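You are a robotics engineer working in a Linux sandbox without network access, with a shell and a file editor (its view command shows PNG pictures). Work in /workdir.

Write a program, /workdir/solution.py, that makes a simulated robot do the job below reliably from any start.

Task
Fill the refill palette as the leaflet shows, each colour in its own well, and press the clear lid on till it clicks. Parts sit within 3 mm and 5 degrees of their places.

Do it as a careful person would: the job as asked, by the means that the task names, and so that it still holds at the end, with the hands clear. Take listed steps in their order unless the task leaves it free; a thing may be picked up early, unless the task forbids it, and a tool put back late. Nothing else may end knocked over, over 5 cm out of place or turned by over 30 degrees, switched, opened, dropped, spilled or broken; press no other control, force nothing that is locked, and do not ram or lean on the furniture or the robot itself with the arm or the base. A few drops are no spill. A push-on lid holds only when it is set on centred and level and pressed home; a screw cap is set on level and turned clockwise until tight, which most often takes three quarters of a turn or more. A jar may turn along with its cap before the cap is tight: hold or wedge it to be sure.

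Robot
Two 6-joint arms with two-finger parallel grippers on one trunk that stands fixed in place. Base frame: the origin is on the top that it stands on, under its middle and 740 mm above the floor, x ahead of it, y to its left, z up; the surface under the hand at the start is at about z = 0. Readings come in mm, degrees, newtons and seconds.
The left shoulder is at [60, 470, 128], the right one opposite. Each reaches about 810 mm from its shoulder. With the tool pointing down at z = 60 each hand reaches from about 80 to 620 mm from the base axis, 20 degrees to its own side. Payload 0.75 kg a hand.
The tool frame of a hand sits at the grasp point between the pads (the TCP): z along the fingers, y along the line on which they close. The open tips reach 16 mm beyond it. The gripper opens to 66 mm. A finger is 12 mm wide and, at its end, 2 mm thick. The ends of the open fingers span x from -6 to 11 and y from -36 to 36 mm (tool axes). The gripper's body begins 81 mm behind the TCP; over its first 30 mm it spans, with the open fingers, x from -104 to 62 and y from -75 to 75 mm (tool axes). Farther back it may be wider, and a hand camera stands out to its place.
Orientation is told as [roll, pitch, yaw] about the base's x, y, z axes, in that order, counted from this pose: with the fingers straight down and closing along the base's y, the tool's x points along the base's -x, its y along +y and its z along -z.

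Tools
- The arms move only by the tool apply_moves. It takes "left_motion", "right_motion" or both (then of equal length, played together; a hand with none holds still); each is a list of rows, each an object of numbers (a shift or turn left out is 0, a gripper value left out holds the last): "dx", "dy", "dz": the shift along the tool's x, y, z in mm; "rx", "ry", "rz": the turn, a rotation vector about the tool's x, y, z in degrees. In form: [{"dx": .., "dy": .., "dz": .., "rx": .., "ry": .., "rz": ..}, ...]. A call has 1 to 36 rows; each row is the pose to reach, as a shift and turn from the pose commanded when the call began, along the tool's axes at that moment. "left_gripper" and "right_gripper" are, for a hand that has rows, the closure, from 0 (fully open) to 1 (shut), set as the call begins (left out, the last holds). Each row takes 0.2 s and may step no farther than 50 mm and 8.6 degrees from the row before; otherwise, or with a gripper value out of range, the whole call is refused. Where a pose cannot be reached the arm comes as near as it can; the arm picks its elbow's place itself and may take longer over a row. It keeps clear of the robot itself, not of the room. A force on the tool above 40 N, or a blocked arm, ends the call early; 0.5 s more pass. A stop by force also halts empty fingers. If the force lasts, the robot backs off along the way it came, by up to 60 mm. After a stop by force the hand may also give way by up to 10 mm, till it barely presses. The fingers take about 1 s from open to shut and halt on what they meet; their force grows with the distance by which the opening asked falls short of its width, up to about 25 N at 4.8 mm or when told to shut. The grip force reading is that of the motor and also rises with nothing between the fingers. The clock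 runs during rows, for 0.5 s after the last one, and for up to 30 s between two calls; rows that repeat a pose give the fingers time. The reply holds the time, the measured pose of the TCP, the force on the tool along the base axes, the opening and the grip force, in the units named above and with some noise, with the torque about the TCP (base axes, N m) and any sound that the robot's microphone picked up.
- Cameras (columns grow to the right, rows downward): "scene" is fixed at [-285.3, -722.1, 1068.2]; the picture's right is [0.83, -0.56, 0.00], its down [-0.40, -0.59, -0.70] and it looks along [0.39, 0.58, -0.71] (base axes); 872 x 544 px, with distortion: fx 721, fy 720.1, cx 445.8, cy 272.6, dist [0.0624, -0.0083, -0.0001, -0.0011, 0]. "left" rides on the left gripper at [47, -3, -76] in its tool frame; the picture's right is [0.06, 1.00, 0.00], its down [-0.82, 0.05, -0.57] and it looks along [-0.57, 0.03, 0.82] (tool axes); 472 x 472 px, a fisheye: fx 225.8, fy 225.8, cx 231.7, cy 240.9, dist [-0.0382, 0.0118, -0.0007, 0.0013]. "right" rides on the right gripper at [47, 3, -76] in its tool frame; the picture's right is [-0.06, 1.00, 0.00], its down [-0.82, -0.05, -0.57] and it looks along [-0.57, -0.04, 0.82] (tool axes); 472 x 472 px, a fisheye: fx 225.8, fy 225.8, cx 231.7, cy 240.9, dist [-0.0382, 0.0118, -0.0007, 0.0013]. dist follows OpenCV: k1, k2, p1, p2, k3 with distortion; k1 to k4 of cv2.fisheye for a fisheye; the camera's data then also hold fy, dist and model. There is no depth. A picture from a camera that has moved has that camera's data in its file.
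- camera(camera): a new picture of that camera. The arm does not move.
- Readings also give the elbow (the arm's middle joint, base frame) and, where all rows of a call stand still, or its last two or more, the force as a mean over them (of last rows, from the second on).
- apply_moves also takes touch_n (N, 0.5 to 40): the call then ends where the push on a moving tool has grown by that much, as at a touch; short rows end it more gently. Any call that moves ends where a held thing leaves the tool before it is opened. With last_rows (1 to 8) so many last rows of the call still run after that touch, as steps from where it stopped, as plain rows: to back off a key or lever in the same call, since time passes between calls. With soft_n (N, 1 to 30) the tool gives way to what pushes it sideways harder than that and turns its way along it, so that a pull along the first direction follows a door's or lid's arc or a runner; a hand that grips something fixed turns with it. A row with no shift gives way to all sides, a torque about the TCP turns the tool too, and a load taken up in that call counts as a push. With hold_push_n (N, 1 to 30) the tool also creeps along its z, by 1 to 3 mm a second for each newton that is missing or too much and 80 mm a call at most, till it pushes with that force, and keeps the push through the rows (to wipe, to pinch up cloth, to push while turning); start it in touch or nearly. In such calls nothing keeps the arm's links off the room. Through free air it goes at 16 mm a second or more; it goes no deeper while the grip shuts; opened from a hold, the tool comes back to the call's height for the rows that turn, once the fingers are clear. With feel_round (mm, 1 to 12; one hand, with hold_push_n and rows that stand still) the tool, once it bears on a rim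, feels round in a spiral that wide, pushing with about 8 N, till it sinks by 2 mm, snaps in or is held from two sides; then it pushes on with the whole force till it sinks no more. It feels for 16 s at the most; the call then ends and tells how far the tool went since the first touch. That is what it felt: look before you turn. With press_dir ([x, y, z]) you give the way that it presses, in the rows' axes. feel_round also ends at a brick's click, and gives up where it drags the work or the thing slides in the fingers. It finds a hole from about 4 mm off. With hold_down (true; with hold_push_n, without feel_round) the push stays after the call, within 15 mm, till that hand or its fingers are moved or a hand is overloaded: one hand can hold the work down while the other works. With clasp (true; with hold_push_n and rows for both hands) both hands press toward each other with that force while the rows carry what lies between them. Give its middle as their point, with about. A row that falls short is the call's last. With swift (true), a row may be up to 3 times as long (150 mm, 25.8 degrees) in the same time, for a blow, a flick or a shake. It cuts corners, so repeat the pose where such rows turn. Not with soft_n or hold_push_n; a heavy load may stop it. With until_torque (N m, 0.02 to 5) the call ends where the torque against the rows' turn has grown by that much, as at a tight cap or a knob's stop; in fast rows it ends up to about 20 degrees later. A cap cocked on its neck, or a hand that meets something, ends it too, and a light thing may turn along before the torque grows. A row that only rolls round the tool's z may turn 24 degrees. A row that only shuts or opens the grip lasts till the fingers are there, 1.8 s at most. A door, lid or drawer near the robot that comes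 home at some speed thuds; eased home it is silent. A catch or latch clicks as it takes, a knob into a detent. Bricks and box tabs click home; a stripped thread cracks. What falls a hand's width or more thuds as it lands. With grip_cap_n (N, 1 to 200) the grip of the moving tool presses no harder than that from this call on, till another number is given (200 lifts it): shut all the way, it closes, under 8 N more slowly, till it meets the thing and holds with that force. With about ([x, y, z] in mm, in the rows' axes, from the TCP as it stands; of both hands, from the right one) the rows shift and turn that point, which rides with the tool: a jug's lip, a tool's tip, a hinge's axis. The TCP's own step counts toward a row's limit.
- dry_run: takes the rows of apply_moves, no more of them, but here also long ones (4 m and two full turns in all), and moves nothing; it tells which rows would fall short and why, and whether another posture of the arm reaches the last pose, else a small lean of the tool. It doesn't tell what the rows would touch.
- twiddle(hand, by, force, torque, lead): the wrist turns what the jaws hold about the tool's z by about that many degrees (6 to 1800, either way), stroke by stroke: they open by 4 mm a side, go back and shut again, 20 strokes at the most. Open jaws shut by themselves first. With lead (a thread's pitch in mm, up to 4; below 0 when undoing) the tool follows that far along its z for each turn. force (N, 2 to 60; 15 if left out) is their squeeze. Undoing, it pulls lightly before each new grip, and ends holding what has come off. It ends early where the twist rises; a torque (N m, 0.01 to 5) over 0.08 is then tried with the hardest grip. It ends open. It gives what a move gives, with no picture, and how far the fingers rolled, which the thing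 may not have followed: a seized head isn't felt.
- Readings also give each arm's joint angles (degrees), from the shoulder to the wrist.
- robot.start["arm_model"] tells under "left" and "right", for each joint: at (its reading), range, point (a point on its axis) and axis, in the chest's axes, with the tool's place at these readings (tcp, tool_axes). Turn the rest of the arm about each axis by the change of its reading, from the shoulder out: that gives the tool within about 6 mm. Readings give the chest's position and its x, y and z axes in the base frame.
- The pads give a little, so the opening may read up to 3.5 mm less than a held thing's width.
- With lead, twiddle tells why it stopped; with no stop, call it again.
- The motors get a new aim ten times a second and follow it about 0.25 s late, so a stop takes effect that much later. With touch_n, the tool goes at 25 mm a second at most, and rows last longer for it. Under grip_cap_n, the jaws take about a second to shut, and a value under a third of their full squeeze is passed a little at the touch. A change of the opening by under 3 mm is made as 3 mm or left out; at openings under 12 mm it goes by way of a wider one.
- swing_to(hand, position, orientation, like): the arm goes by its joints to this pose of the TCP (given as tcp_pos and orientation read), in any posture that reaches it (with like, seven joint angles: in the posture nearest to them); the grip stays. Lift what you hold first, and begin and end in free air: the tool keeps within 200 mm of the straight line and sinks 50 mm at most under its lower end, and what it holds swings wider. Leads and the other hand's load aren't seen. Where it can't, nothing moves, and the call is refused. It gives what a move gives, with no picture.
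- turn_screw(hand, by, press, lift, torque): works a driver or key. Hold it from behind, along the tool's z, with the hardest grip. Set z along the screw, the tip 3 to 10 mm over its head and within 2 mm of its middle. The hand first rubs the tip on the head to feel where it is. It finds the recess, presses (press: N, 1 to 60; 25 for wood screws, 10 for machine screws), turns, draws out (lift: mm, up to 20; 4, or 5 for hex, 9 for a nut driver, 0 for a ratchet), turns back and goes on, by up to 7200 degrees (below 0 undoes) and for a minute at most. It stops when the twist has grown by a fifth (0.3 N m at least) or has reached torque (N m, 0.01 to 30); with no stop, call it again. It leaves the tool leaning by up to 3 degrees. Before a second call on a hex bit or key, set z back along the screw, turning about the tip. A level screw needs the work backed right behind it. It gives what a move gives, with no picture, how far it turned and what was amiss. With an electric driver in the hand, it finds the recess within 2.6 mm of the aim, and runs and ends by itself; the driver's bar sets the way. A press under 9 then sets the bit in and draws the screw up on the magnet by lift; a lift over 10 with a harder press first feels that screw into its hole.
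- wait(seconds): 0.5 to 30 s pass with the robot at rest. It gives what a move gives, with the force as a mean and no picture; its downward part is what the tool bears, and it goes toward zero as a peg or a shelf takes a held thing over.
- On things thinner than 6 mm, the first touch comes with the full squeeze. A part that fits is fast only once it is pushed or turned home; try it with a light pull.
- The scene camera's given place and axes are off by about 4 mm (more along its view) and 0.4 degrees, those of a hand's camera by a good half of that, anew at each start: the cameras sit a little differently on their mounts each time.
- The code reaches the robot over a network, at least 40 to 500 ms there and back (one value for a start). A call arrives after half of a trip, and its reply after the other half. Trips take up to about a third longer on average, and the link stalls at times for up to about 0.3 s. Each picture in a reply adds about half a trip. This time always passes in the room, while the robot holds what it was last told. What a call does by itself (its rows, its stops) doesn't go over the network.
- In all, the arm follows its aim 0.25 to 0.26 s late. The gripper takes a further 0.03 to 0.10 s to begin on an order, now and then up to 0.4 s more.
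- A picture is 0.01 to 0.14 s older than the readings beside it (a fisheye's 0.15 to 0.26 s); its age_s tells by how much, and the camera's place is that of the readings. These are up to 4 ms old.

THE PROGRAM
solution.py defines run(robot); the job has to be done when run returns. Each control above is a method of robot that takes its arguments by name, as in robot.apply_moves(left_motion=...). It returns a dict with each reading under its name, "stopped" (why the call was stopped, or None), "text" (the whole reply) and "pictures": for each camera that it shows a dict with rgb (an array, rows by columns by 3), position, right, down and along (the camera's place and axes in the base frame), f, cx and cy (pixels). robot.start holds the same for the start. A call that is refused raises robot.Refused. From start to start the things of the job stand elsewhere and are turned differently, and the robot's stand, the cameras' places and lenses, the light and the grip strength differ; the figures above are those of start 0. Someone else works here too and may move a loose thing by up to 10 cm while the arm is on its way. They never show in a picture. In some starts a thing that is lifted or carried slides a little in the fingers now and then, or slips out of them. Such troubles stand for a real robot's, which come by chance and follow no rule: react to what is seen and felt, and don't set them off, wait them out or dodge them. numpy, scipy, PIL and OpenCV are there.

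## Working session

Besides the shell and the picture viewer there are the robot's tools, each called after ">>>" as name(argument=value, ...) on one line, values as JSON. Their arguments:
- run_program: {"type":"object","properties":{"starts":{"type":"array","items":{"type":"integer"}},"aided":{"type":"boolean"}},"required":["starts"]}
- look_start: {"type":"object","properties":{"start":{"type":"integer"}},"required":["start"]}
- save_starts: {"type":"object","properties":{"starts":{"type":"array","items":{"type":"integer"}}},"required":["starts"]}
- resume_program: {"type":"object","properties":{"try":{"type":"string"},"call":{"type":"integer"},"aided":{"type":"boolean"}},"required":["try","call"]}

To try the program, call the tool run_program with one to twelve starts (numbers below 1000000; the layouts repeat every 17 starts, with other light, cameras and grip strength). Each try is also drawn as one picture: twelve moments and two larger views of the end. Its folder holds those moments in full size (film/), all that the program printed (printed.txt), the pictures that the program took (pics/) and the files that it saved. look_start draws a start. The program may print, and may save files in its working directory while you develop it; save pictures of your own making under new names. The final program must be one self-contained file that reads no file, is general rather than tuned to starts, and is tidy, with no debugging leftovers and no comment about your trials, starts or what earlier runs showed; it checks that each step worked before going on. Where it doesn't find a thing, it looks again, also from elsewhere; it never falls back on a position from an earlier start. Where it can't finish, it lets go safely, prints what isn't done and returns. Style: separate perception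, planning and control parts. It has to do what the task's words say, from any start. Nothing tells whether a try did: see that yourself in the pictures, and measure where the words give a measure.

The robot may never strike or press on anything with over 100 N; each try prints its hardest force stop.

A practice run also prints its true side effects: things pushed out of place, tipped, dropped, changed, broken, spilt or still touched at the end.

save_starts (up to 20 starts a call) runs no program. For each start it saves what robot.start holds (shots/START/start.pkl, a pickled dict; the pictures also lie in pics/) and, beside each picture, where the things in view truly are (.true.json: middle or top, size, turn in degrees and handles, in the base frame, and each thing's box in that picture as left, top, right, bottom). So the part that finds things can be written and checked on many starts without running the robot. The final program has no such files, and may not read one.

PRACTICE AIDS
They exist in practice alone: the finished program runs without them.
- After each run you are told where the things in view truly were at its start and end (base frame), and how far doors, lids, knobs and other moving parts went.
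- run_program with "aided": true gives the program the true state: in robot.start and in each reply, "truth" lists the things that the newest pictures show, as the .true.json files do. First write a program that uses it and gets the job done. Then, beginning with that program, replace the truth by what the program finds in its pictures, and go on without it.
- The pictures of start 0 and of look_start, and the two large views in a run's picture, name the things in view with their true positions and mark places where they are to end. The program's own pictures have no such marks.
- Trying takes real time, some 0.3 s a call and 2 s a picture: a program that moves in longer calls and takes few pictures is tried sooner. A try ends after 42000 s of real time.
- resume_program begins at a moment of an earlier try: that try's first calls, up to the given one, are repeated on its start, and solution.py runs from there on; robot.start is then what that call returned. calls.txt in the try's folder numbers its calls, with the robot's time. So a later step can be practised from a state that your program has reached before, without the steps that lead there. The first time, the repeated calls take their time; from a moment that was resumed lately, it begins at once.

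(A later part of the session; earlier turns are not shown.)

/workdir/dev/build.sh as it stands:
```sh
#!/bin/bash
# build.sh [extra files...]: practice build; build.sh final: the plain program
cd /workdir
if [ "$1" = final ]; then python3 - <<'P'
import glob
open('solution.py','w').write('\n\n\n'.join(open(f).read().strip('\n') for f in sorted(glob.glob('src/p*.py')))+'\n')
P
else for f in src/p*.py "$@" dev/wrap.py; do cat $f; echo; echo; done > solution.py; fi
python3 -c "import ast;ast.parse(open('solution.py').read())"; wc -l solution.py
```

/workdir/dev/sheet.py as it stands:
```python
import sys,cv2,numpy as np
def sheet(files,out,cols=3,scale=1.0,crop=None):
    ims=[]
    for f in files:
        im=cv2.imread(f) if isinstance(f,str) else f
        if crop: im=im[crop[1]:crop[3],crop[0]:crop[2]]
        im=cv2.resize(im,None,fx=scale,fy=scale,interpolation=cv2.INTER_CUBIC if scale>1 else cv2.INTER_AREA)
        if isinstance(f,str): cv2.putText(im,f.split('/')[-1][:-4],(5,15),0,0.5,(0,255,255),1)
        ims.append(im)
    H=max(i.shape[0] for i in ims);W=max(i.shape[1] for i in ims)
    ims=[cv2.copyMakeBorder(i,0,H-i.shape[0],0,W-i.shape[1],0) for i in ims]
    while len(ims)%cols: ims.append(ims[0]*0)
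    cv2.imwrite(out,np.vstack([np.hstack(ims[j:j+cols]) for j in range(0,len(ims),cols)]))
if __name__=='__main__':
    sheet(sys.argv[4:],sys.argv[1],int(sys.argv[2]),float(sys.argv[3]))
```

>>> run_program(starts=[5100,5101,5102,5103,5104,5105,5106,5107,5108,5109,5110,5111], aided=false)

```text
start 5100: the program ran to its end; ended at 553 s after 347 calls; force stops 0; side effects: none; picture: runs/029_start5100/film.png
truly, at the start (base frame, mm): refill palette middle [299.0, -2.0, 7.0], turned -6.0 degrees; cream eyeshadow refill middle [134.0, 176.0, 6.0], turned 171.0 degrees; gold eyeshadow refill middle [283.0, 213.0, 10.0], turned -90.0 degrees; brown eyeshadow refill middle [283.0, 357.0, 10.0], turned -90.0 degrees; teal eyeshadow refill middle [117.0, 225.0, 6.0], turned 18.0 degrees; purple eyeshadow refill middle [229.0, 357.0, 10.0], turned -90.0 degrees; black eyeshadow refill middle [283.0, 309.0, 10.0], turned -90.0 degrees; pink blusher refill middle [342.0, 245.0, 10.0], turned -86.0 degrees; orange blusher refill middle [342.0, 325.0, 10.0], turned -95.0 degrees; double-ended brush middle [93.0, -104.0, 6.0], turned 38.0 degrees; mini lip gloss middle [214.0, -268.0, 10.0], turned -84.0 degrees; clear palette lid middle [314.0, -208.0, 28.0], turned -89.0 degrees; lit mirror middle [475.0, -542.0, 105.0], turned -90.0 degrees; blue plug middle [350.0, -536.0, 5.0], turned -90.0 degrees; purple pyjama top middle [528.0, -353.0, 44.0], its own corners (two of the hem, then the upper outer ends) [[622.0, -345.0, 4.0], [518.0, -371.0, 2.0], [609.0, -224.0, 12.0], [597.0, -412.0, 1.0]], the middle of its top edge [418.0, -321.0, 4.0], 12% lying open; blue plug middle [349.0, -604.0, 5.0], turned -90.0 degrees
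truly, at the end (base frame, mm): refill palette middle [299.0, -2.0, 7.0], turned -6.0 degrees; cream eyeshadow refill middle [238.0, 41.0, 14.0], turned 46.0 degrees; gold eyeshadow refill middle [278.0, 37.0, 14.0], turned -96.0 degrees; brown eyeshadow refill middle [317.0, 32.0, 14.0], turned -133.0 degrees; teal eyeshadow refill middle [233.0, -1.0, 14.0], turned 132.0 degrees; purple eyeshadow refill middle [273.0, -6.0, 14.0], turned -176.0 degrees; black eyeshadow refill middle [313.0, -11.0, 14.0], turned 23.0 degrees; pink blusher refill middle [362.0, 27.0, 14.0], turned -97.0 degrees; orange blusher refill middle [357.0, -16.0, 14.0], turned -7.0 degrees; double-ended brush middle [263.0, -42.0, 16.0], turned 173.0 degrees; mini lip gloss middle [345.0, -52.0, 16.0], turned -6.0 degrees; clear palette lid middle [299.0, -2.0, 27.0], turned -6.0 degrees; blue plug middle [350.0, -536.0, 5.0], turned -90.0 degrees; lit mirror middle [475.0, -542.0, 105.0], turned -90.0 degrees; blue plug middle [349.0, -604.0, 5.0], turned -90.0 degrees; blue lead middle [246.0, -570.0, 2.0]
The palette is filled and its lid is on.

start 5101: the program ran to its end; ended at 577 s after 320 calls; force stops 0; side effects: none; picture: runs/029_start5101/film.png
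truly, at the start (base frame, mm): refill palette middle [252.0, 33.0, 7.0], turned -76.0 degrees; cream eyeshadow refill middle [66.0, 191.0, 6.0], turned 16.0 degrees; gold eyeshadow refill middle [283.0, 217.0, 10.0], turned -94.0 degrees; brown eyeshadow refill middle [293.0, 361.0, 10.0], turned -94.0 degrees; teal eyeshadow refill middle [83.0, 315.0, 6.0], turned -10.0 degrees; purple eyeshadow refill middle [239.0, 364.0, 10.0], turned -94.0 degrees; black eyeshadow refill middle [289.0, 313.0, 10.0], turned -94.0 degrees; pink blusher refill middle [344.0, 245.0, 10.0], turned -90.0 degrees; orange blusher refill middle [349.0, 325.0, 10.0], turned -99.0 degrees; double-ended brush middle [121.0, -162.0, 6.0], turned 6.0 degrees; mini lip gloss middle [208.0, -226.0, 10.0], turned -3.0 degrees; clear palette lid middle [310.0, -210.0, 28.0], turned -90.0 degrees; lit mirror middle [475.0, -542.0, 105.0], turned -90.0 degrees; blue plug middle [350.0, -536.0, 5.0], turned -90.0 degrees; purple pyjama top middle [528.0, -353.0, 44.0], its own corners (two of the hem, then the upper outer ends) [[622.0, -345.0, 4.0], [518.0, -371.0, 2.0], [609.0, -224.0, 12.0], [597.0, -412.0, 1.0]], the middle of its top edge [418.0, -321.0, 4.0], 12% lying open; blue plug middle [349.0, -604.0, 5.0], turned -90.0 degrees
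truly, at the end (base frame, mm): refill palette middle [251.0, 34.0, 7.0], turned -76.0 degrees; cream eyeshadow refill middle [270.0, 106.0, 14.0], turned 161.0 degrees; gold eyeshadow refill middle [280.0, 67.0, 14.0], turned -89.0 degrees; brown eyeshadow refill middle [290.0, 28.0, 14.0], turned -149.0 degrees; teal eyeshadow refill middle [228.0, 95.0, 14.0], turned -145.0 degrees; purple eyeshadow refill middle [238.0, 56.0, 14.0], turned -9.0 degrees; black eyeshadow refill middle [248.0, 18.0, 14.0], turned 112.0 degrees; pink blusher refill middle [300.0, -14.0, 14.0], turned -76.0 degrees; orange blusher refill middle [259.0, -25.0, 14.0], turned -76.0 degrees; double-ended brush middle [201.0, 53.0, 16.0], turned 104.0 degrees; mini lip gloss middle [221.0, -28.0, 16.0], turned 105.0 degrees; clear palette lid middle [251.0, 34.0, 27.0], turned -76.0 degrees; blue plug middle [350.0, -536.0, 5.0], turned -90.0 degrees; lit mirror middle [475.0, -542.0, 105.0], turned -90.0 degrees; blue plug middle [349.0, -604.0, 5.0], turned -90.0 degrees; blue lead middle [246.0, -570.0, 2.0]
The palette is filled and its lid is on.

start 5102: the program ran to its end; ended at 643 s after 333 calls; force stops 0; side effects: none; picture: runs/029_start5102/film.png
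truly, at the start (base frame, mm): refill palette middle [256.0, 63.0, 7.0], turned -152.0 degrees; cream eyeshadow refill middle [141.0, 303.0, 6.0], turned -16.0 degrees; gold eyeshadow refill middle [283.0, 213.0, 10.0], turned -90.0 degrees; brown eyeshadow refill middle [283.0, 357.0, 10.0], turned -90.0 degrees; teal eyeshadow refill middle [71.0, 199.0, 6.0], turned 121.0 degrees; purple eyeshadow refill middle [229.0, 357.0, 10.0], turned -90.0 degrees; black eyeshadow refill middle [283.0, 309.0, 10.0], turned -90.0 degrees; pink blusher refill middle [342.0, 245.0, 10.0], turned -86.0 degrees; orange blusher refill middle [342.0, 325.0, 10.0], turned -95.0 degrees; double-ended brush middle [102.0, -70.0, 6.0], turned -16.0 degrees; mini lip gloss middle [215.0, -149.0, 10.0], turned -82.0 degrees; clear palette lid middle [310.0, -210.0, 28.0], turned -90.0 degrees; lit mirror middle [475.0, -542.0, 105.0], turned -90.0 degrees; blue plug middle [350.0, -536.0, 5.0], turned -90.0 degrees; purple pyjama top middle [528.0, -353.0, 44.0], its own corners (two of the hem, then the upper outer ends) [[622.0, -345.0, 4.0], [518.0, -371.0, 2.0], [609.0, -224.0, 12.0], [597.0, -412.0, 1.0]], the middle of its top edge [418.0, -321.0, 4.0], 12% lying open; blue plug middle [349.0, -604.0, 5.0], turned -90.0 degrees
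truly, at the end (base frame, mm): refill palette middle [194.0, 38.0, 7.0], turned -140.0 degrees; cream eyeshadow refill middle [141.0, 303.0, 6.0], turned -16.0 degrees; gold eyeshadow refill middle [237.0, 27.0, 14.0], turned 70.0 degrees; brown eyeshadow refill middle [206.0, 1.0, 14.0], turned -130.0 degrees; teal eyeshadow refill middle [239.0, 85.0, 14.0], turned -139.0 degrees; purple eyeshadow refill middle [209.0, 60.0, 14.0], turned -50.0 degrees; black eyeshadow refill middle [178.0, 34.0, 14.0], turned 49.0 degrees; pink blusher refill middle [173.0, -27.0, 14.0], turned -49.0 degrees; orange blusher refill middle [145.0, 5.0, 14.0], turned 130.0 degrees; double-ended brush middle [190.0, 93.0, 16.0], turned 40.0 degrees; mini lip gloss middle [127.0, 38.0, 16.0], turned 40.0 degrees; clear palette lid middle [310.0, -210.0, 28.0], turned -90.0 degrees; blue plug middle [350.0, -536.0, 5.0], turned -90.0 degrees; lit mirror middle [475.0, -542.0, 105.0], turned -90.0 degrees; blue plug middle [349.0, -604.0, 5.0], turned -90.0 degrees; blue lead middle [246.0, -570.0, 2.0]
Setback with the orange blusher: it doesn't show in its well.
Not done: the cream eyeshadow can't be found within reach; so the lid is left off.

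start 5103: the program ran to its end; ended at 556 s after 335 calls; force stops 0; side effects: none; picture: runs/029_start5103/film.png
truly, at the start (base frame, mm): refill palette middle [301.0, 34.0, 7.0], turned 78.0 degrees; cream eyeshadow refill middle [134.0, 180.0, 6.0], turned 66.0 degrees; gold eyeshadow refill middle [283.0, 213.0, 10.0], turned -90.0 degrees; brown eyeshadow refill middle [283.0, 357.0, 10.0], turned -90.0 degrees; teal eyeshadow refill middle [98.0, 256.0, 6.0], turned -58.0 degrees; purple eyeshadow refill middle [229.0, 357.0, 10.0], turned -90.0 degrees; black eyeshadow refill middle [283.0, 309.0, 10.0], turned -90.0 degrees; pink blusher refill middle [342.0, 245.0, 10.0], turned -86.0 degrees; orange blusher refill middle [342.0, 325.0, 10.0], turned -95.0 degrees; double-ended brush middle [89.0, -180.0, 6.0], turned -115.0 degrees; mini lip gloss middle [138.0, -270.0, 6.0], turned 167.0 degrees; clear palette lid middle [315.0, -236.0, 28.0], turned -88.0 degrees; palette leaflet middle [515.0, 60.0, 133.0], turned -90.0 degrees; refill tray middle [285.0, 285.0, 7.0], turned -90.0 degrees; green eyeshadow refill middle [229.0, 309.0, 10.0], turned -90.0 degrees; blue eyeshadow refill middle [283.0, 261.0, 10.0], turned -90.0 degrees
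truly, at the end (base frame, mm): refill palette middle [301.0, 37.0, 7.0], turned 77.0 degrees; cream eyeshadow refill middle [252.0, -18.0, 14.0], turned 24.0 degrees; gold eyeshadow refill middle [260.0, 21.0, 14.0], turned -114.0 degrees; brown eyeshadow refill middle [269.0, 60.0, 14.0], turned -153.0 degrees; teal eyeshadow refill middle [293.0, -28.0, 14.0], turned 18.0 degrees; purple eyeshadow refill middle [302.0, 12.0, 14.0], turned -113.0 degrees; black eyeshadow refill middle [311.0, 51.0, 14.0], turned 27.0 degrees; pink blusher refill middle [279.0, 102.0, 14.0], turned -13.0 degrees; orange blusher refill middle [321.0, 93.0, 14.0], turned -103.0 degrees; double-ended brush middle [336.0, -4.0, 16.0], turned 78.0 degrees; mini lip gloss middle [354.0, 78.0, 16.0], turned -103.0 degrees; clear palette lid middle [301.0, 37.0, 27.0], turned -103.0 degrees; blue plug middle [350.0, -536.0, 5.0], turned -90.0 degrees; lit mirror middle [475.0, -542.0, 105.0], turned -90.0 degrees; blue plug middle [349.0, -604.0, 5.0], turned -90.0 degrees; blue lead middle [246.0, -570.0, 2.0]
The palette is filled and its lid is on.

start 5104: the program ran to its end; ended at 502 s after 321 calls; force stops 0; side effects: none; picture: runs/029_start5104/film.png
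truly, at the start (base frame, mm): refill palette middle [246.0, 44.0, 7.0], turned -72.0 degrees; cream eyeshadow refill middle [62.0, 234.0, 6.0], turned 43.0 degrees; gold eyeshadow refill middle [283.0, 213.0, 10.0], turned -90.0 degrees; brown eyeshadow refill middle [283.0, 357.0, 10.0], turned -90.0 degrees; teal eyeshadow refill middle [144.0, 201.0, 6.0], turned -66.0 degrees; purple eyeshadow refill middle [229.0, 357.0, 10.0], turned -90.0 degrees; black eyeshadow refill middle [283.0, 309.0, 10.0], turned -90.0 degrees; pink blusher refill middle [342.0, 245.0, 10.0], turned -86.0 degrees; orange blusher refill middle [342.0, 325.0, 10.0], turned -95.0 degrees; double-ended brush middle [92.0, -181.0, 6.0], turned -97.0 degrees; mini lip gloss middle [215.0, -270.0, 10.0], turned -84.0 degrees; clear palette lid middle [316.0, -210.0, 28.0], turned -89.0 degrees; lit mirror middle [475.0, -542.0, 105.0], turned -90.0 degrees; blue plug middle [350.0, -536.0, 5.0], turned -90.0 degrees; purple pyjama top middle [528.0, -353.0, 44.0], its own corners (two of the hem, then the upper outer ends) [[622.0, -345.0, 4.0], [518.0, -371.0, 2.0], [609.0, -224.0, 12.0], [597.0, -412.0, 1.0]], the middle of its top edge [418.0, -321.0, 4.0], 12% lying open; blue plug middle [349.0, -604.0, 5.0], turned -90.0 degrees
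truly, at the end (base frame, mm): refill palette middle [246.0, 44.0, 7.0], turned -72.0 degrees; cream eyeshadow refill middle [260.0, 118.0, 14.0], turned -170.0 degrees; gold eyeshadow refill middle [273.0, 79.0, 14.0], turned -103.0 degrees; brown eyeshadow refill middle [285.0, 41.0, 14.0], turned -123.0 degrees; teal eyeshadow refill middle [219.0, 104.0, 14.0], turned 23.0 degrees; purple eyeshadow refill middle [231.0, 66.0, 14.0], turned 57.0 degrees; black eyeshadow refill middle [244.0, 28.0, 14.0], turned 17.0 degrees; pink blusher refill middle [298.0, -1.0, 14.0], turned -72.0 degrees; orange blusher refill middle [257.0, -14.0, 14.0], turned -72.0 degrees; double-ended brush middle [194.0, 61.0, 16.0], turned -72.0 degrees; mini lip gloss middle [219.0, -19.0, 16.0], turned 108.0 degrees; clear palette lid middle [246.0, 44.0, 27.0], turned -72.0 degrees; blue plug middle [350.0, -536.0, 5.0], turned -90.0 degrees; lit mirror middle [475.0, -542.0, 105.0], turned -90.0 degrees; blue lead middle [246.0, -570.0, 2.0]; blue plug middle [349.0, -604.0, 5.0], turned -90.0 degrees
The palette is filled and its lid is on.

start 5105: the program ran to its end; ended at 566 s after 350 calls; force stops 0; side effects: none; picture: runs/029_start5105/film.png
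truly, at the start (base frame, mm): refill palette middle [303.0, 16.0, 7.0], turned 10.0 degrees; cream eyeshadow refill middle [83.0, 243.0, 6.0], turned 66.0 degrees; gold eyeshadow refill middle [283.0, 213.0, 10.0], turned -90.0 degrees; brown eyeshadow refill middle [283.0, 357.0, 10.0], turned -90.0 degrees; teal eyeshadow refill middle [98.0, 176.0, 6.0], turned -96.0 degrees; purple eyeshadow refill middle [229.0, 357.0, 10.0], turned -90.0 degrees; black eyeshadow refill middle [283.0, 309.0, 10.0], turned -90.0 degrees; pink blusher refill middle [342.0, 245.0, 10.0], turned -86.0 degrees; orange blusher refill middle [342.0, 325.0, 10.0], turned -95.0 degrees; double-ended brush middle [97.0, -115.0, 6.0], turned -58.0 degrees; mini lip gloss middle [121.0, -207.0, 6.0], turned 62.0 degrees; clear palette lid middle [310.0, -210.0, 28.0], turned -90.0 degrees; blue eyeshadow refill middle [283.0, 261.0, 10.0], turned -90.0 degrees; refill tray middle [285.0, 285.0, 7.0], turned -90.0 degrees; palette leaflet middle [517.0, 69.0, 133.0], turned -89.0 degrees; green eyeshadow refill middle [229.0, 309.0, 10.0], turned -90.0 degrees
truly, at the end (base frame, mm): refill palette middle [302.0, 17.0, 7.0], turned 10.0 degrees; cream eyeshadow refill middle [232.0, 41.0, 14.0], turned -45.0 degrees; gold eyeshadow refill middle [272.0, 48.0, 14.0], turned -121.0 degrees; brown eyeshadow refill middle [311.0, 55.0, 14.0], turned -119.0 degrees; teal eyeshadow refill middle [239.0, -1.0, 14.0], turned 33.0 degrees; purple eyeshadow refill middle [279.0, 5.0, 14.0], turned -179.0 degrees; black eyeshadow refill middle [318.0, 12.0, 14.0], turned 40.0 degrees; pink blusher refill middle [355.0, 62.0, 14.0], turned 100.0 degrees; orange blusher refill middle [362.0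, 20.0, 14.0], turned -170.0 degrees; double-ended brush middle [279.0, -31.0, 16.0], turned -170.0 degrees; mini lip gloss middle [362.0, -17.0, 16.0], turned 10.0 degrees; clear palette lid middle [302.0, 17.0, 27.0], turned -170.0 degrees; blue plug middle [351.0, -536.0, 5.0], turned -90.0 degrees; lit mirror middle [475.0, -542.0, 105.0], turned -90.0 degrees; blue plug middle [349.0, -604.0, 5.0], turned -90.0 degrees; blue lead middle [246.0, -570.0, 2.0]
The palette is filled and its lid is on.

start 5106: the program ran to its end; ended at 591 s after 324 calls; force stops 0; side effects: none; picture: runs/029_start5106/film.png
truly, at the start (base frame, mm): refill palette middle [294.0, 65.0, 7.0], turned -93.0 degrees; cream eyeshadow refill middle [68.0, 333.0, 6.0], turned -91.0 degrees; gold eyeshadow refill middle [283.0, 213.0, 10.0], turned -90.0 degrees; brown eyeshadow refill middle [283.0, 357.0, 10.0], turned -90.0 degrees; teal eyeshadow refill middle [145.0, 240.0, 6.0], turned 171.0 degrees; purple eyeshadow refill middle [229.0, 357.0, 10.0], turned -90.0 degrees; black eyeshadow refill middle [283.0, 309.0, 10.0], turned -90.0 degrees; pink blusher refill middle [342.0, 245.0, 10.0], turned -86.0 degrees; orange blusher refill middle [342.0, 325.0, 10.0], turned -95.0 degrees; double-ended brush middle [117.0, -79.0, 6.0], turned 30.0 degrees; mini lip gloss middle [190.0, -265.0, 10.0], turned 97.0 degrees; clear palette lid middle [310.0, -218.0, 28.0], turned -87.0 degrees; green eyeshadow refill middle [229.0, 309.0, 10.0], turned -90.0 degrees; refill tray middle [285.0, 285.0, 7.0], turned -90.0 degrees; blue eyeshadow refill middle [283.0, 261.0, 10.0], turned -90.0 degrees; palette leaflet middle [512.0, 138.0, 133.0], turned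 -88.0 degrees
truly, at the end (base frame, mm): refill palette middle [294.0, 65.0, 7.0], turned -93.0 degrees; cream eyeshadow refill middle [333.0, 127.0, 14.0], turned 37.0 degrees; gold eyeshadow refill middle [331.0, 88.0, 14.0], turned -83.0 degrees; brown eyeshadow refill middle [329.0, 48.0, 14.0], turned -143.0 degrees; teal eyeshadow refill middle [290.0, 130.0, 14.0], turned -82.0 degrees; purple eyeshadow refill middle [288.0, 90.0, 14.0], turned -2.0 degrees; black eyeshadow refill middle [286.0, 50.0, 14.0], turned 97.0 degrees; pink blusher refill middle [327.0, 4.0, 14.0], turned -92.0 degrees; orange blusher refill middle [284.0, 7.0, 14.0], turned -93.0 degrees; double-ended brush middle [251.0, 98.0, 16.0], turned 87.0 degrees; mini lip gloss middle [247.0, 15.0, 16.0], turned 87.0 degrees; clear palette lid middle [294.0, 65.0, 27.0], turned -93.0 degrees; blue plug middle [351.0, -536.0, 5.0], turned -90.0 degrees; lit mirror middle [475.0, -542.0, 105.0], turned -90.0 degrees; blue plug middle [349.0, -604.0, 5.0], turned -90.0 degrees; blue lead middle [246.0, -570.0, 2.0]
The palette is filled and its lid is on.

start 5107: the program ran to its end; ended at 476 s after 333 calls; force stops 0; side effects: none; picture: runs/029_start5107/film.png
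truly, at the start (base frame, mm): refill palette middle [252.0, 48.0, 7.0], turned -109.0 degrees; cream eyeshadow refill middle [111.0, 329.0, 6.0], turned -127.0 degrees; gold eyeshadow refill middle [289.0, 214.0, 10.0], turned -89.0 degrees; brown eyeshadow refill middle [285.0, 358.0, 10.0], turned -89.0 degrees; teal eyeshadow refill middle [138.0, 224.0, 6.0], turned 41.0 degrees; purple eyeshadow refill middle [232.0, 357.0, 10.0], turned -89.0 degrees; black eyeshadow refill middle [287.0, 310.0, 10.0], turned -89.0 degrees; pink blusher refill middle [347.0, 247.0, 10.0], turned -85.0 degrees; orange blusher refill middle [345.0, 327.0, 10.0], turned -94.0 degrees; double-ended brush middle [208.0, -168.0, 10.0], turned -90.0 degrees; mini lip gloss middle [82.0, -193.0, 6.0], turned -166.0 degrees; clear palette lid middle [310.0, -210.0, 28.0], turned -90.0 degrees; lit mirror middle [475.0, -542.0, 105.0], turned -90.0 degrees; blue plug middle [350.0, -536.0, 5.0], turned -90.0 degrees; purple pyjama top middle [528.0, -353.0, 44.0], its own corners (two of the hem, then the upper outer ends) [[622.0, -345.0, 4.0], [518.0, -371.0, 2.0], [609.0, -224.0, 12.0], [597.0, -412.0, 1.0]], the middle of its top edge [418.0, -321.0, 4.0], 12% lying open; blue plug middle [349.0, -604.0, 5.0], turned -90.0 degrees
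truly, at the end (base frame, mm): refill palette middle [252.0, 49.0, 7.0], turned -109.0 degrees; cream eyeshadow refill middle [307.0, 98.0, 14.0], turned -13.0 degrees; gold eyeshadow refill middle [294.0, 60.0, 14.0], turned -97.0 degrees; brown eyeshadow refill middle [282.0, 23.0, 14.0], turned -157.0 degrees; teal eyeshadow refill middle [267.0, 112.0, 14.0], turned 133.0 degrees; purple eyeshadow refill middle [253.0, 74.0, 14.0], turned -16.0 degrees; black eyeshadow refill middle [241.0, 36.0, 14.0], turned 43.0 degrees; pink blusher refill middle [267.0, -19.0, 14.0], turned -18.0 degrees; orange blusher refill middle [227.0, -6.0, 14.0], turned -109.0 degrees; double-ended brush middle [220.0, 90.0, 16.0], turned -108.0 degrees; mini lip gloss middle [194.0, 13.0, 16.0], turned -109.0 degrees; clear palette lid middle [252.0, 49.0, 27.0], turned -109.0 degrees; blue plug middle [350.0, -536.0, 5.0], turned -90.0 degrees; lit mirror middle [475.0, -542.0, 105.0], turned -90.0 degrees; blue plug middle [349.0, -604.0, 5.0], turned -90.0 degrees; blue lead middle [246.0, -570.0, 2.0]
The palette is filled and its lid is on.

start 5108: the program ran to its end; ended at 588 s after 333 calls; force stops 0; side effects: none; picture: runs/029_start5108/film.png
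truly, at the start (base frame, mm): refill palette middle [287.0, 23.0, 7.0], turned -87.0 degrees; cream eyeshadow refill middle [99.0, 304.0, 6.0], turned 122.0 degrees; gold eyeshadow refill middle [283.0, 213.0, 10.0], turned -90.0 degrees; brown eyeshadow refill middle [283.0, 357.0, 10.0], turned -90.0 degrees; teal eyeshadow refill middle [87.0, 203.0, 6.0], turned 135.0 degrees; purple eyeshadow refill middle [229.0, 357.0, 10.0], turned -90.0 degrees; black eyeshadow refill middle [283.0, 309.0, 10.0], turned -90.0 degrees; pink blusher refill middle [342.0, 245.0, 10.0], turned -86.0 degrees; orange blusher refill middle [342.0, 325.0, 10.0], turned -95.0 degrees; double-ended brush middle [102.0, -183.0, 6.0], turned 116.0 degrees; mini lip gloss middle [182.0, -66.0, 6.0], turned -83.0 degrees; clear palette lid middle [315.0, -220.0, 28.0], turned -88.0 degrees; palette leaflet middle [515.0, 60.0, 133.0], turned -90.0 degrees; lid tray middle [285.0, -221.0, 13.0], turned -88.0 degrees; blue eyeshadow refill middle [283.0, 261.0, 10.0], turned -90.0 degrees; green eyeshadow refill middle [229.0, 309.0, 10.0], turned -90.0 degrees
truly, at the end (base frame, mm): refill palette middle [286.0, 24.0, 7.0], turned -87.0 degrees; cream eyeshadow refill middle [319.0, 90.0, 14.0], turned -104.0 degrees; gold eyeshadow refill middle [321.0, 51.0, 14.0], turned -98.0 degrees; brown eyeshadow refill middle [323.0, 11.0, 14.0], turned -157.0 degrees; teal eyeshadow refill middle [276.0, 88.0, 14.0], turned -152.0 degrees; purple eyeshadow refill middle [278.0, 49.0, 14.0], turned -17.0 degrees; black eyeshadow refill middle [280.0, 9.0, 14.0], turned 62.0 degrees; pink blusher refill middle [325.0, -33.0, 14.0], turned -87.0 degrees; orange blusher refill middle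 [282.0, -35.0, 14.0], turned -87.0 degrees; double-ended brush middle [240.0, 53.0, 16.0], turned -87.0 degrees; mini lip gloss middle [245.0, -31.0, 16.0], turned 93.0 degrees; clear palette lid middle [286.0, 24.0, 27.0], turned -87.0 degrees; blue plug middle [351.0, -536.0, 5.0], turned -90.0 degrees; lit mirror middle [475.0, -542.0, 105.0], turned -90.0 degrees; blue plug middle [349.0, -604.0, 5.0], turned -90.0 degrees; blue lead middle [246.0, -570.0, 2.0]
The palette is filled and its lid is on.

start 5109: the program ran to its end; ended at 712 s after 356 calls; force stops 0; side effects: none; picture: runs/029_start5109/film.png
truly, at the start (base frame, mm): refill palette middle [321.0, 46.0, 7.0], turned -94.0 degrees; cream eyeshadow refill middle [106.0, 184.0, 6.0], turned -63.0 degrees; gold eyeshadow refill middle [287.0, 211.0, 10.0], turned -93.0 degrees; brown eyeshadow refill middle [296.0, 355.0, 10.0], turned -93.0 degrees; teal eyeshadow refill middle [133.0, 270.0, 6.0], turned 167.0 degrees; purple eyeshadow refill middle [242.0, 358.0, 10.0], turned -93.0 degrees; black eyeshadow refill middle [293.0, 307.0, 10.0], turned -93.0 degrees; pink blusher refill middle [348.0, 240.0, 10.0], turned -89.0 degrees; orange blusher refill middle [353.0, 320.0, 10.0], turned -98.0 degrees; double-ended brush middle [102.0, -152.0, 6.0], turned 143.0 degrees; mini lip gloss middle [208.0, -268.0, 10.0], turned -85.0 degrees; clear palette lid middle [310.0, -210.0, 28.0], turned -90.0 degrees; palette leaflet middle [515.0, 60.0, 133.0], turned -90.0 degrees; lid tray middle [280.0, -210.0, 13.0], turned -90.0 degrees; blue eyeshadow refill middle [290.0, 259.0, 10.0], turned -93.0 degrees; green eyeshadow refill middle [239.0, 310.0, 10.0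], turned -93.0 degrees
truly, at the end (base frame, mm): refill palette middle [320.0, 46.0, 7.0], turned -94.0 degrees; cream eyeshadow refill middle [361.0, 108.0, 14.0], turned 64.0 degrees; gold eyeshadow refill middle [358.0, 68.0, 14.0], turned -83.0 degrees; brown eyeshadow refill middle [355.0, 29.0, 14.0], turned -106.0 degrees; teal eyeshadow refill middle [318.0, 111.0, 14.0], turned -86.0 degrees; purple eyeshadow refill middle [315.0, 71.0, 14.0], turned -7.0 degrees; black eyeshadow refill middle [312.0, 31.0, 14.0], turned 94.0 degrees; pink blusher refill middle [352.0, -15.0, 14.0], turned -94.0 degrees; orange blusher refill middle [309.0, -13.0, 14.0], turned -94.0 degrees; double-ended brush middle [279.0, 80.0, 16.0], turned -94.0 degrees; mini lip gloss middle [273.0, -3.0, 16.0], turned -94.0 degrees; clear palette lid middle [320.0, 46.0, 27.0], turned -94.0 degrees; blue plug middle [351.0, -536.0, 5.0], turned -90.0 degrees; lit mirror middle [475.0, -542.0, 105.0], turned -90.0 degrees; blue lead middle [246.0, -570.0, 2.0]; blue plug middle [349.0, -604.0, 5.0], turned -90.0 degrees
The palette is filled and its lid is on.

start 5110: the program ran to its end; ended at 508 s after 310 calls; force stops 0; side effects: none; picture: runs/029_start5110/film.png
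truly, at the start (base frame, mm): refill palette middle [246.0, 46.0, 7.0], turned -33.0 degrees; cream eyeshadow refill middle [80.0, 254.0, 6.0], turned -121.0 degrees; gold eyeshadow refill middle [283.0, 213.0, 10.0], turned -90.0 degrees; brown eyeshadow refill middle [283.0, 357.0, 10.0], turned -90.0 degrees; teal eyeshadow refill middle [86.0, 205.0, 6.0], turned 96.0 degrees; purple eyeshadow refill middle [229.0, 357.0, 10.0], turned -90.0 degrees; black eyeshadow refill middle [283.0, 309.0, 10.0], turned -90.0 degrees; pink blusher refill middle [342.0, 245.0, 10.0], turned -86.0 degrees; orange blusher refill middle [342.0, 325.0, 10.0], turned -95.0 degrees; double-ended brush middle [65.0, -97.0, 6.0], turned -55.0 degrees; mini lip gloss middle [218.0, -262.0, 10.0], turned -84.0 degrees; clear palette lid middle [320.0, -203.0, 28.0], turned -89.0 degrees; lit mirror middle [475.0, -542.0, 105.0], turned -90.0 degrees; blue plug middle [350.0, -536.0, 5.0], turned -90.0 degrees; purple pyjama top middle [528.0, -353.0, 44.0], its own corners (two of the hem, then the upper outer ends) [[622.0, -345.0, 4.0], [518.0, -371.0, 2.0], [609.0, -224.0, 12.0], [597.0, -412.0, 1.0]], the middle of its top edge [418.0, -321.0, 4.0], 12% lying open; blue plug middle [349.0, -604.0, 5.0], turned -90.0 degrees
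truly, at the end (base frame, mm): refill palette middle [245.0, 46.0, 7.0], turned -33.0 degrees; cream eyeshadow refill middle [210.0, 112.0, 14.0], turned 106.0 degrees; gold eyeshadow refill middle [243.0, 90.0, 14.0], turned 175.0 degrees; brown eyeshadow refill middle [277.0, 68.0, 14.0], turned -100.0 degrees; teal eyeshadow refill middle [186.0, 75.0, 14.0], turned -153.0 degrees; purple eyeshadow refill middle [220.0, 54.0, 14.0], turned 57.0 degrees; black eyeshadow refill middle [253.0, 32.0, 14.0], turned 58.0 degrees; pink blusher refill middle [314.0, 44.0, 14.0], turned 57.0 degrees; orange blusher refill middle [291.0, 9.0, 14.0], turned 147.0 degrees; double-ended brush middle [195.0, 26.0, 16.0], turned 147.0 degrees; mini lip gloss middle [265.0, -19.0, 16.0], turned 147.0 degrees; clear palette lid middle [245.0, 46.0, 27.0], turned -33.0 degrees; blue plug middle [350.0, -536.0, 5.0], turned -90.0 degrees; lit mirror middle [475.0, -542.0, 105.0], turned -90.0 degrees; blue lead middle [246.0, -570.0, 2.0]; blue plug middle [349.0, -604.0, 5.0], turned -90.0 degrees
The palette is filled and its lid is on.

start 5111: the program ran to its end; ended at 643 s after 391 calls; force stops 0; side effects: none; picture: runs/029_start5111/film.png
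truly, at the start (base frame, mm): refill palette middle [279.0, 51.0, 7.0], turned 78.0 degrees; cream eyeshadow refill middle [63.0, 256.0, 6.0], turned -71.0 degrees; gold eyeshadow refill middle [283.0, 213.0, 10.0], turned -90.0 degrees; brown eyeshadow refill middle [283.0, 357.0, 10.0], turned -90.0 degrees; teal eyeshadow refill middle [107.0, 145.0, 6.0], turned 14.0 degrees; purple eyeshadow refill middle [229.0, 357.0, 10.0], turned -90.0 degrees; black eyeshadow refill middle [283.0, 309.0, 10.0], turned -90.0 degrees; pink blusher refill middle [342.0, 245.0, 10.0], turned -86.0 degrees; orange blusher refill middle [342.0, 325.0, 10.0], turned -95.0 degrees; double-ended brush middle [105.0, -86.0, 6.0], turned 79.0 degrees; mini lip gloss middle [110.0, -204.0, 6.0], turned 104.0 degrees; clear palette lid middle [310.0, -210.0, 28.0], turned -90.0 degrees; lit mirror middle [475.0, -542.0, 105.0], turned -90.0 degrees; blue plug middle [350.0, -536.0, 5.0], turned -90.0 degrees; purple pyjama top middle [528.0, -353.0, 44.0], its own corners (two of the hem, then the upper outer ends) [[622.0, -345.0, 4.0], [518.0, -371.0, 2.0], [609.0, -224.0, 12.0], [597.0, -412.0, 1.0]], the middle of its top edge [418.0, -321.0, 4.0], 12% lying open; blue plug middle [349.0, -604.0, 5.0], turned -90.0 degrees
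truly, at the end (base frame, mm): refill palette middle [278.0, 48.0, 7.0], turned 77.0 degrees; cream eyeshadow refill middle [228.0, -6.0, 14.0], turned -114.0 degrees; gold eyeshadow refill middle [237.0, 32.0, 14.0], turned -153.0 degrees; brown eyeshadow refill middle [246.0, 71.0, 14.0], turned -132.0 degrees; teal eyeshadow refill middle [270.0, -16.0, 14.0], turned 111.0 degrees; purple eyeshadow refill middle [279.0, 23.0, 14.0], turned -111.0 degrees; black eyeshadow refill middle [288.0, 62.0, 14.0], turned 67.0 degrees; pink blusher refill middle [256.0, 114.0, 14.0], turned -103.0 degrees; orange blusher refill middle [298.0, 104.0, 14.0], turned -103.0 degrees; double-ended brush middle [314.0, 8.0, 16.0], turned 77.0 degrees; mini lip gloss middle [332.0, 89.0, 16.0], turned 77.0 degrees; clear palette lid middle [278.0, 48.0, 27.0], turned -103.0 degrees; blue plug middle [350.0, -536.0, 5.0], turned -90.0 degrees; lit mirror middle [475.0, -542.0, 105.0], turned -90.0 degrees; blue plug middle [349.0, -604.0, 5.0], turned -90.0 degrees; blue lead middle [246.0, -570.0, 2.0]
Setback with the brush: the left arm stopped: stopped in row 36 (left hand): the held thing left the tool; the commanded pose is now the measured one.
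The palette is filled and its lid is on.
```

View /workdir/runs/029_start5102/film.png

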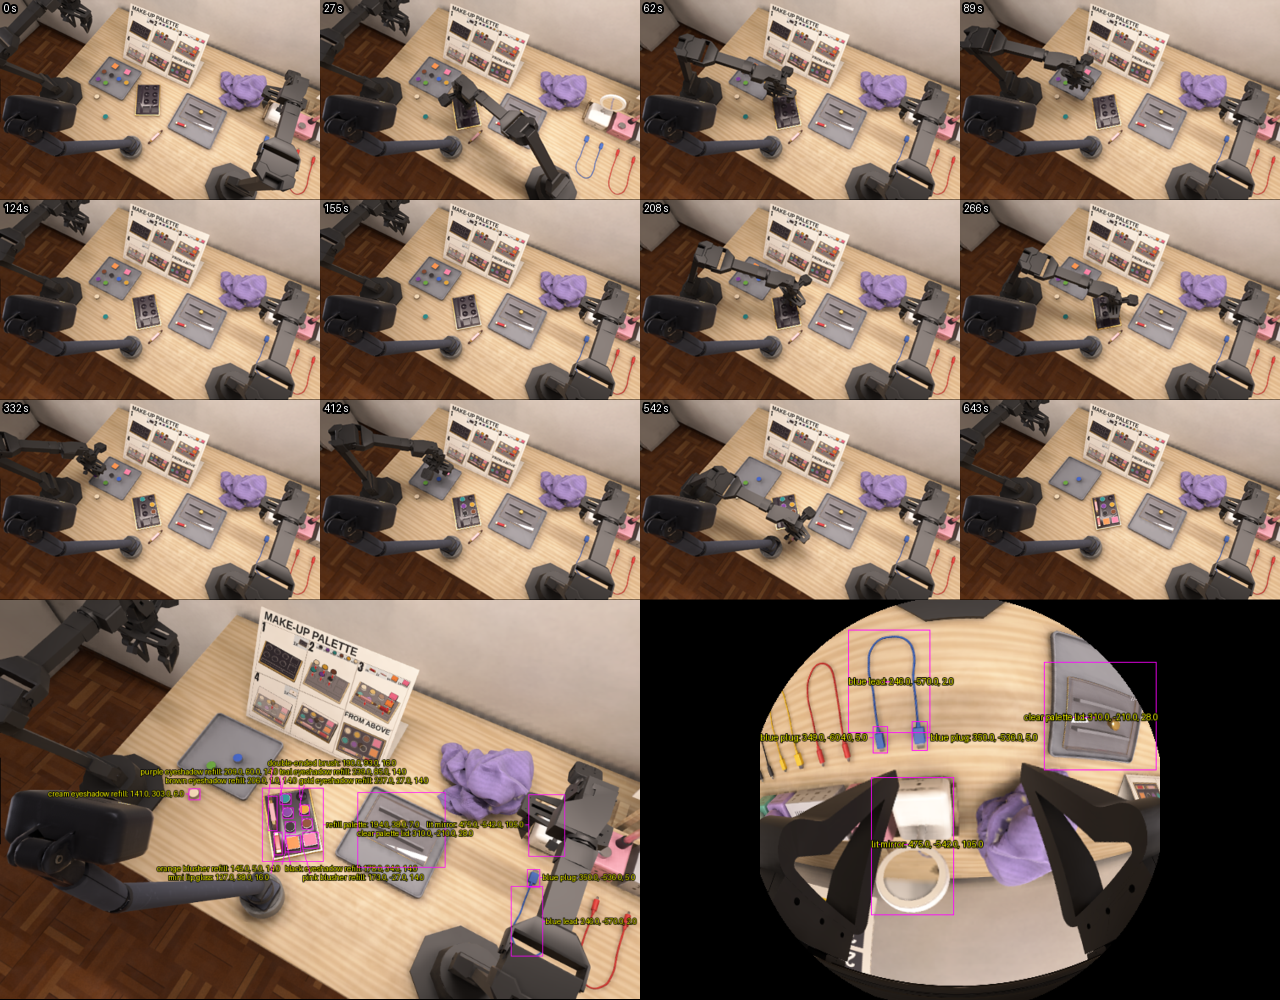

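```bash
cd /workdir && ls runs/029_start5102/pics | grep png | head -40 | tr '\n' ' '; sed -n 20,34p runs/029_start5102/calls.txt | cut -c1-120; dev/build.sh; cat dev/lib.py
```

```text
000_left.png 000_right.png 000_scene.png 006_scene.png 009_right.png 010_right.png 013_right.png 016_right.png 019_right.png 024_left.png 025_left.png 028_left.png 031_left.png 034_left.png 036_left.png 039_left.png 042_left.png 044_left.png 047_left.png 049_left.png 052_left.png 054_left.png 057_left.png 059_left.png 063_right.png 066_right.png 068_right.png 071_right.png 073_right.png 076_right.png 078_scene.png 080_left.png 083_left.png 085_left.png 089_left.png 091_left.png 096_left.png 100_left.png 108_left.png 121_left.png 20 62.1 s camera
21 71.5 s apply_moves
22 71.9 s camera
23 76.9 s apply_moves
24 77.2 s camera
25 81.3 s apply_moves
26 81.7 s camera
27 83.8 s apply_moves
28 84.2 s camera
29 89.3 s apply_moves
30 89.7 s camera
31 93.3 s apply_moves
32 93.8 s camera
33 97.2 s apply_moves
34 97.6 s camera
2003 solution.py
"""Loads the program's parts (without the job) for offline work."""
import glob,pickle,json,sys,os
import numpy as np, cv2
np.set_printoptions(precision=2,suppress=True,linewidth=200)
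ROOT='/workdir/'
for f in sorted(glob.glob(ROOT+'src/p*.py')): exec(compile(open(f).read(),f,'exec'))
from sheet import sheet
def tool_read(rep,h): return pose(rep[h+'_tcp_pos'],Rotation.from_euler('xyz',rep[h+'_orientation'],degrees=True).as_matrix()@TOOL_DOWN)
def show(view,g=0.7,k=200): return (np.clip(view.image*np.array([1.18,1,.76])*k/255*0.8,0,1)**g*255).astype(np.uint8)[...,::-1].copy()
def dots(im,px,col=(0,255,0),z=1,o=(0,0),r=1):
    for a in px:
        if np.all(np.abs(a)<5000): cv2.circle(im,tuple(int(x) for x in ((a-o+.5)*z-.5)*16),int(16*r),col,-1,cv2.LINE_AA,4)
def shots(s): return pickle.load(open(f'{ROOT}shots/{s}/start.pkl','rb'))
def truths(s):
    T={}
    for c in ('scene','left','right'):
        for t in json.load(open(f'{ROOT}shots/{s}/pics/000_{c}.true.json'))['things']: T[t['name']]=t
    return T
def load(run):
    L,N=pickle.load(open(f'{ROOT}runs/{run}/log.pkl','rb'))
    return L,N
def picture(L,i,h=None):
    P=L[i][2]['pictures'];p=dict(P[h] if h else next(iter(P.values())));p['rgb']=cv2.imdecode(p['rgb'],1);return p
def tru(rep,name):
    for t in rep['truth']:
        if name in t['name']: return t
def overlay(v,T,model,z=1,crop=None):
    im=show(v)
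    if z!=1: im=cv2.resize(im,None,fx=z,fy=z,interpolation=cv2.INTER_CUBIC)
    P=[]
    for e in model:
        e=e.moved(T);f,a,iv,g=find_edges(v,e,2);px=v.project(e.points);ok=g&(np.abs(((px-f)*a).sum(1))<.7)
        dots(im,px[ok],(0,255,0),z);dots(im,px[iv&~ok],(0,0,255),z);P.append(px)
    if crop:
        c=(np.vstack(P).mean(0)*z).astype(int);r=int(crop*z);im=cv2.copyMakeBorder(im,r,r,r,r,0)[max(c[1],0):max(c[1],0)+2*r,max(c[0],0):max(c[0],0)+2*r]
    return im
def kind(n): return CLEAR_LID if 'lid' in n else [k for k in REFILLS if k.name.split()[-1][:5] in n and k.name.split()[0][:4] in n][0]
_TB={}
def V(L,i,d):
    h=next(iter(L[i][2]['pictures']));key=(id(L),len(L),h)
    if key not in _TB:
        _TB[key]=[]
        for j in [j for j,l in enumerate(L) if l[0]=='camera' and h in l[2]['pictures']][:4]: p=picture(L,j);View(p,told_place(p),_TB[key])
    return View(picture(L,i),d['place'],_TB[key],d['mount'],d['opening'])
def SV(p): return View(p,told_place(p),[])
def part_overlay(v,k,T,z=3,crop=70): return overlay(v,T,lid_edges() if k.shape is LID else face_edges(apply(invert(T),v.eye),k),z,crop)
```

>>> run_program(starts=[5102], aided=false)

```text
start 5102: the program ran to its end; ended at 689 s after 358 calls; force stops 0; side effects: none; picture: runs/030_start5102/film.png
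truly, at the start (base frame, mm): refill palette middle [256.0, 63.0, 7.0], turned -152.0 degrees; cream eyeshadow refill middle [141.0, 303.0, 6.0], turned -16.0 degrees; gold eyeshadow refill middle [283.0, 213.0, 10.0], turned -90.0 degrees; brown eyeshadow refill middle [283.0, 357.0, 10.0], turned -90.0 degrees; teal eyeshadow refill middle [71.0, 199.0, 6.0], turned 121.0 degrees; purple eyeshadow refill middle [229.0, 357.0, 10.0], turned -90.0 degrees; black eyeshadow refill middle [283.0, 309.0, 10.0], turned -90.0 degrees; pink blusher refill middle [342.0, 245.0, 10.0], turned -86.0 degrees; orange blusher refill middle [342.0, 325.0, 10.0], turned -95.0 degrees; double-ended brush middle [102.0, -70.0, 6.0], turned -16.0 degrees; mini lip gloss middle [215.0, -149.0, 10.0], turned -82.0 degrees; clear palette lid middle [310.0, -210.0, 28.0], turned -90.0 degrees; lit mirror middle [475.0, -542.0, 105.0], turned -90.0 degrees; blue plug middle [350.0, -536.0, 5.0], turned -90.0 degrees; purple pyjama top middle [528.0, -353.0, 44.0], its own corners (two of the hem, then the upper outer ends) [[622.0, -345.0, 4.0], [518.0, -371.0, 2.0], [609.0, -224.0, 12.0], [597.0, -412.0, 1.0]], the middle of its top edge [418.0, -321.0, 4.0], 12% lying open; blue plug middle [349.0, -604.0, 5.0], turned -90.0 degrees
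truly, at the end (base frame, mm): refill palette middle [256.0, 63.0, 7.0], turned -152.0 degrees; cream eyeshadow refill middle [141.0, 303.0, 6.0], turned -16.0 degrees; gold eyeshadow refill middle [295.0, 44.0, 14.0], turned -103.0 degrees; brown eyeshadow refill middle [259.0, 24.0, 14.0], turned -144.0 degrees; teal eyeshadow refill middle [310.0, 100.0, 14.0], turned -170.0 degrees; purple eyeshadow refill middle [274.0, 82.0, 14.0], turned -43.0 degrees; black eyeshadow refill middle [240.0, 63.0, 14.0], turned 57.0 degrees; pink blusher refill middle [221.0, 4.0, 14.0], turned 29.0 degrees; orange blusher refill middle [339.0, 328.0, 10.0], turned -95.0 degrees; double-ended brush middle [263.0, 118.0, 16.0], turned 27.0 degrees; mini lip gloss middle [189.0, 77.0, 16.0], turned -152.0 degrees; clear palette lid middle [310.0, -210.0, 28.0], turned -90.0 degrees; blue plug middle [350.0, -536.0, 5.0], turned -90.0 degrees; lit mirror middle [475.0, -542.0, 105.0], turned -90.0 degrees; blue lead middle [246.0, -570.0, 2.0]; blue plug middle [349.0, -604.0, 5.0], turned -90.0 degrees
Setback with the orange blusher: the fingers didn't close on it.
Setback with the orange blusher: it no longer lies where it was seen.
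Setback with the orange blusher: the fingers didn't close on it.
Setback with the orange blusher: it no longer lies where it was seen.
Setback with the orange blusher: it no longer lies where it was seen.
Setback with the orange blusher: it no longer lies where it was seen.
Setback with the orange blusher: it no longer lies where it was seen.
Not done: the cream eyeshadow can't be found within reach; the orange blusher took too many attempts; so the lid is left off.
calls 359 pics 105 real 744 cpu 46
```

```bash
cd /workdir && python3 - <<'P'
import cv2,numpy as np
d='runs/029_start5102/pics/'
ims=[cv2.imread(d+f) for f in ('036_left.png','039_left.png','054_left.png')]
cv2.imwrite('/tmp/a.png',np.hstack(ims))
P
```

```text
(no output)
```

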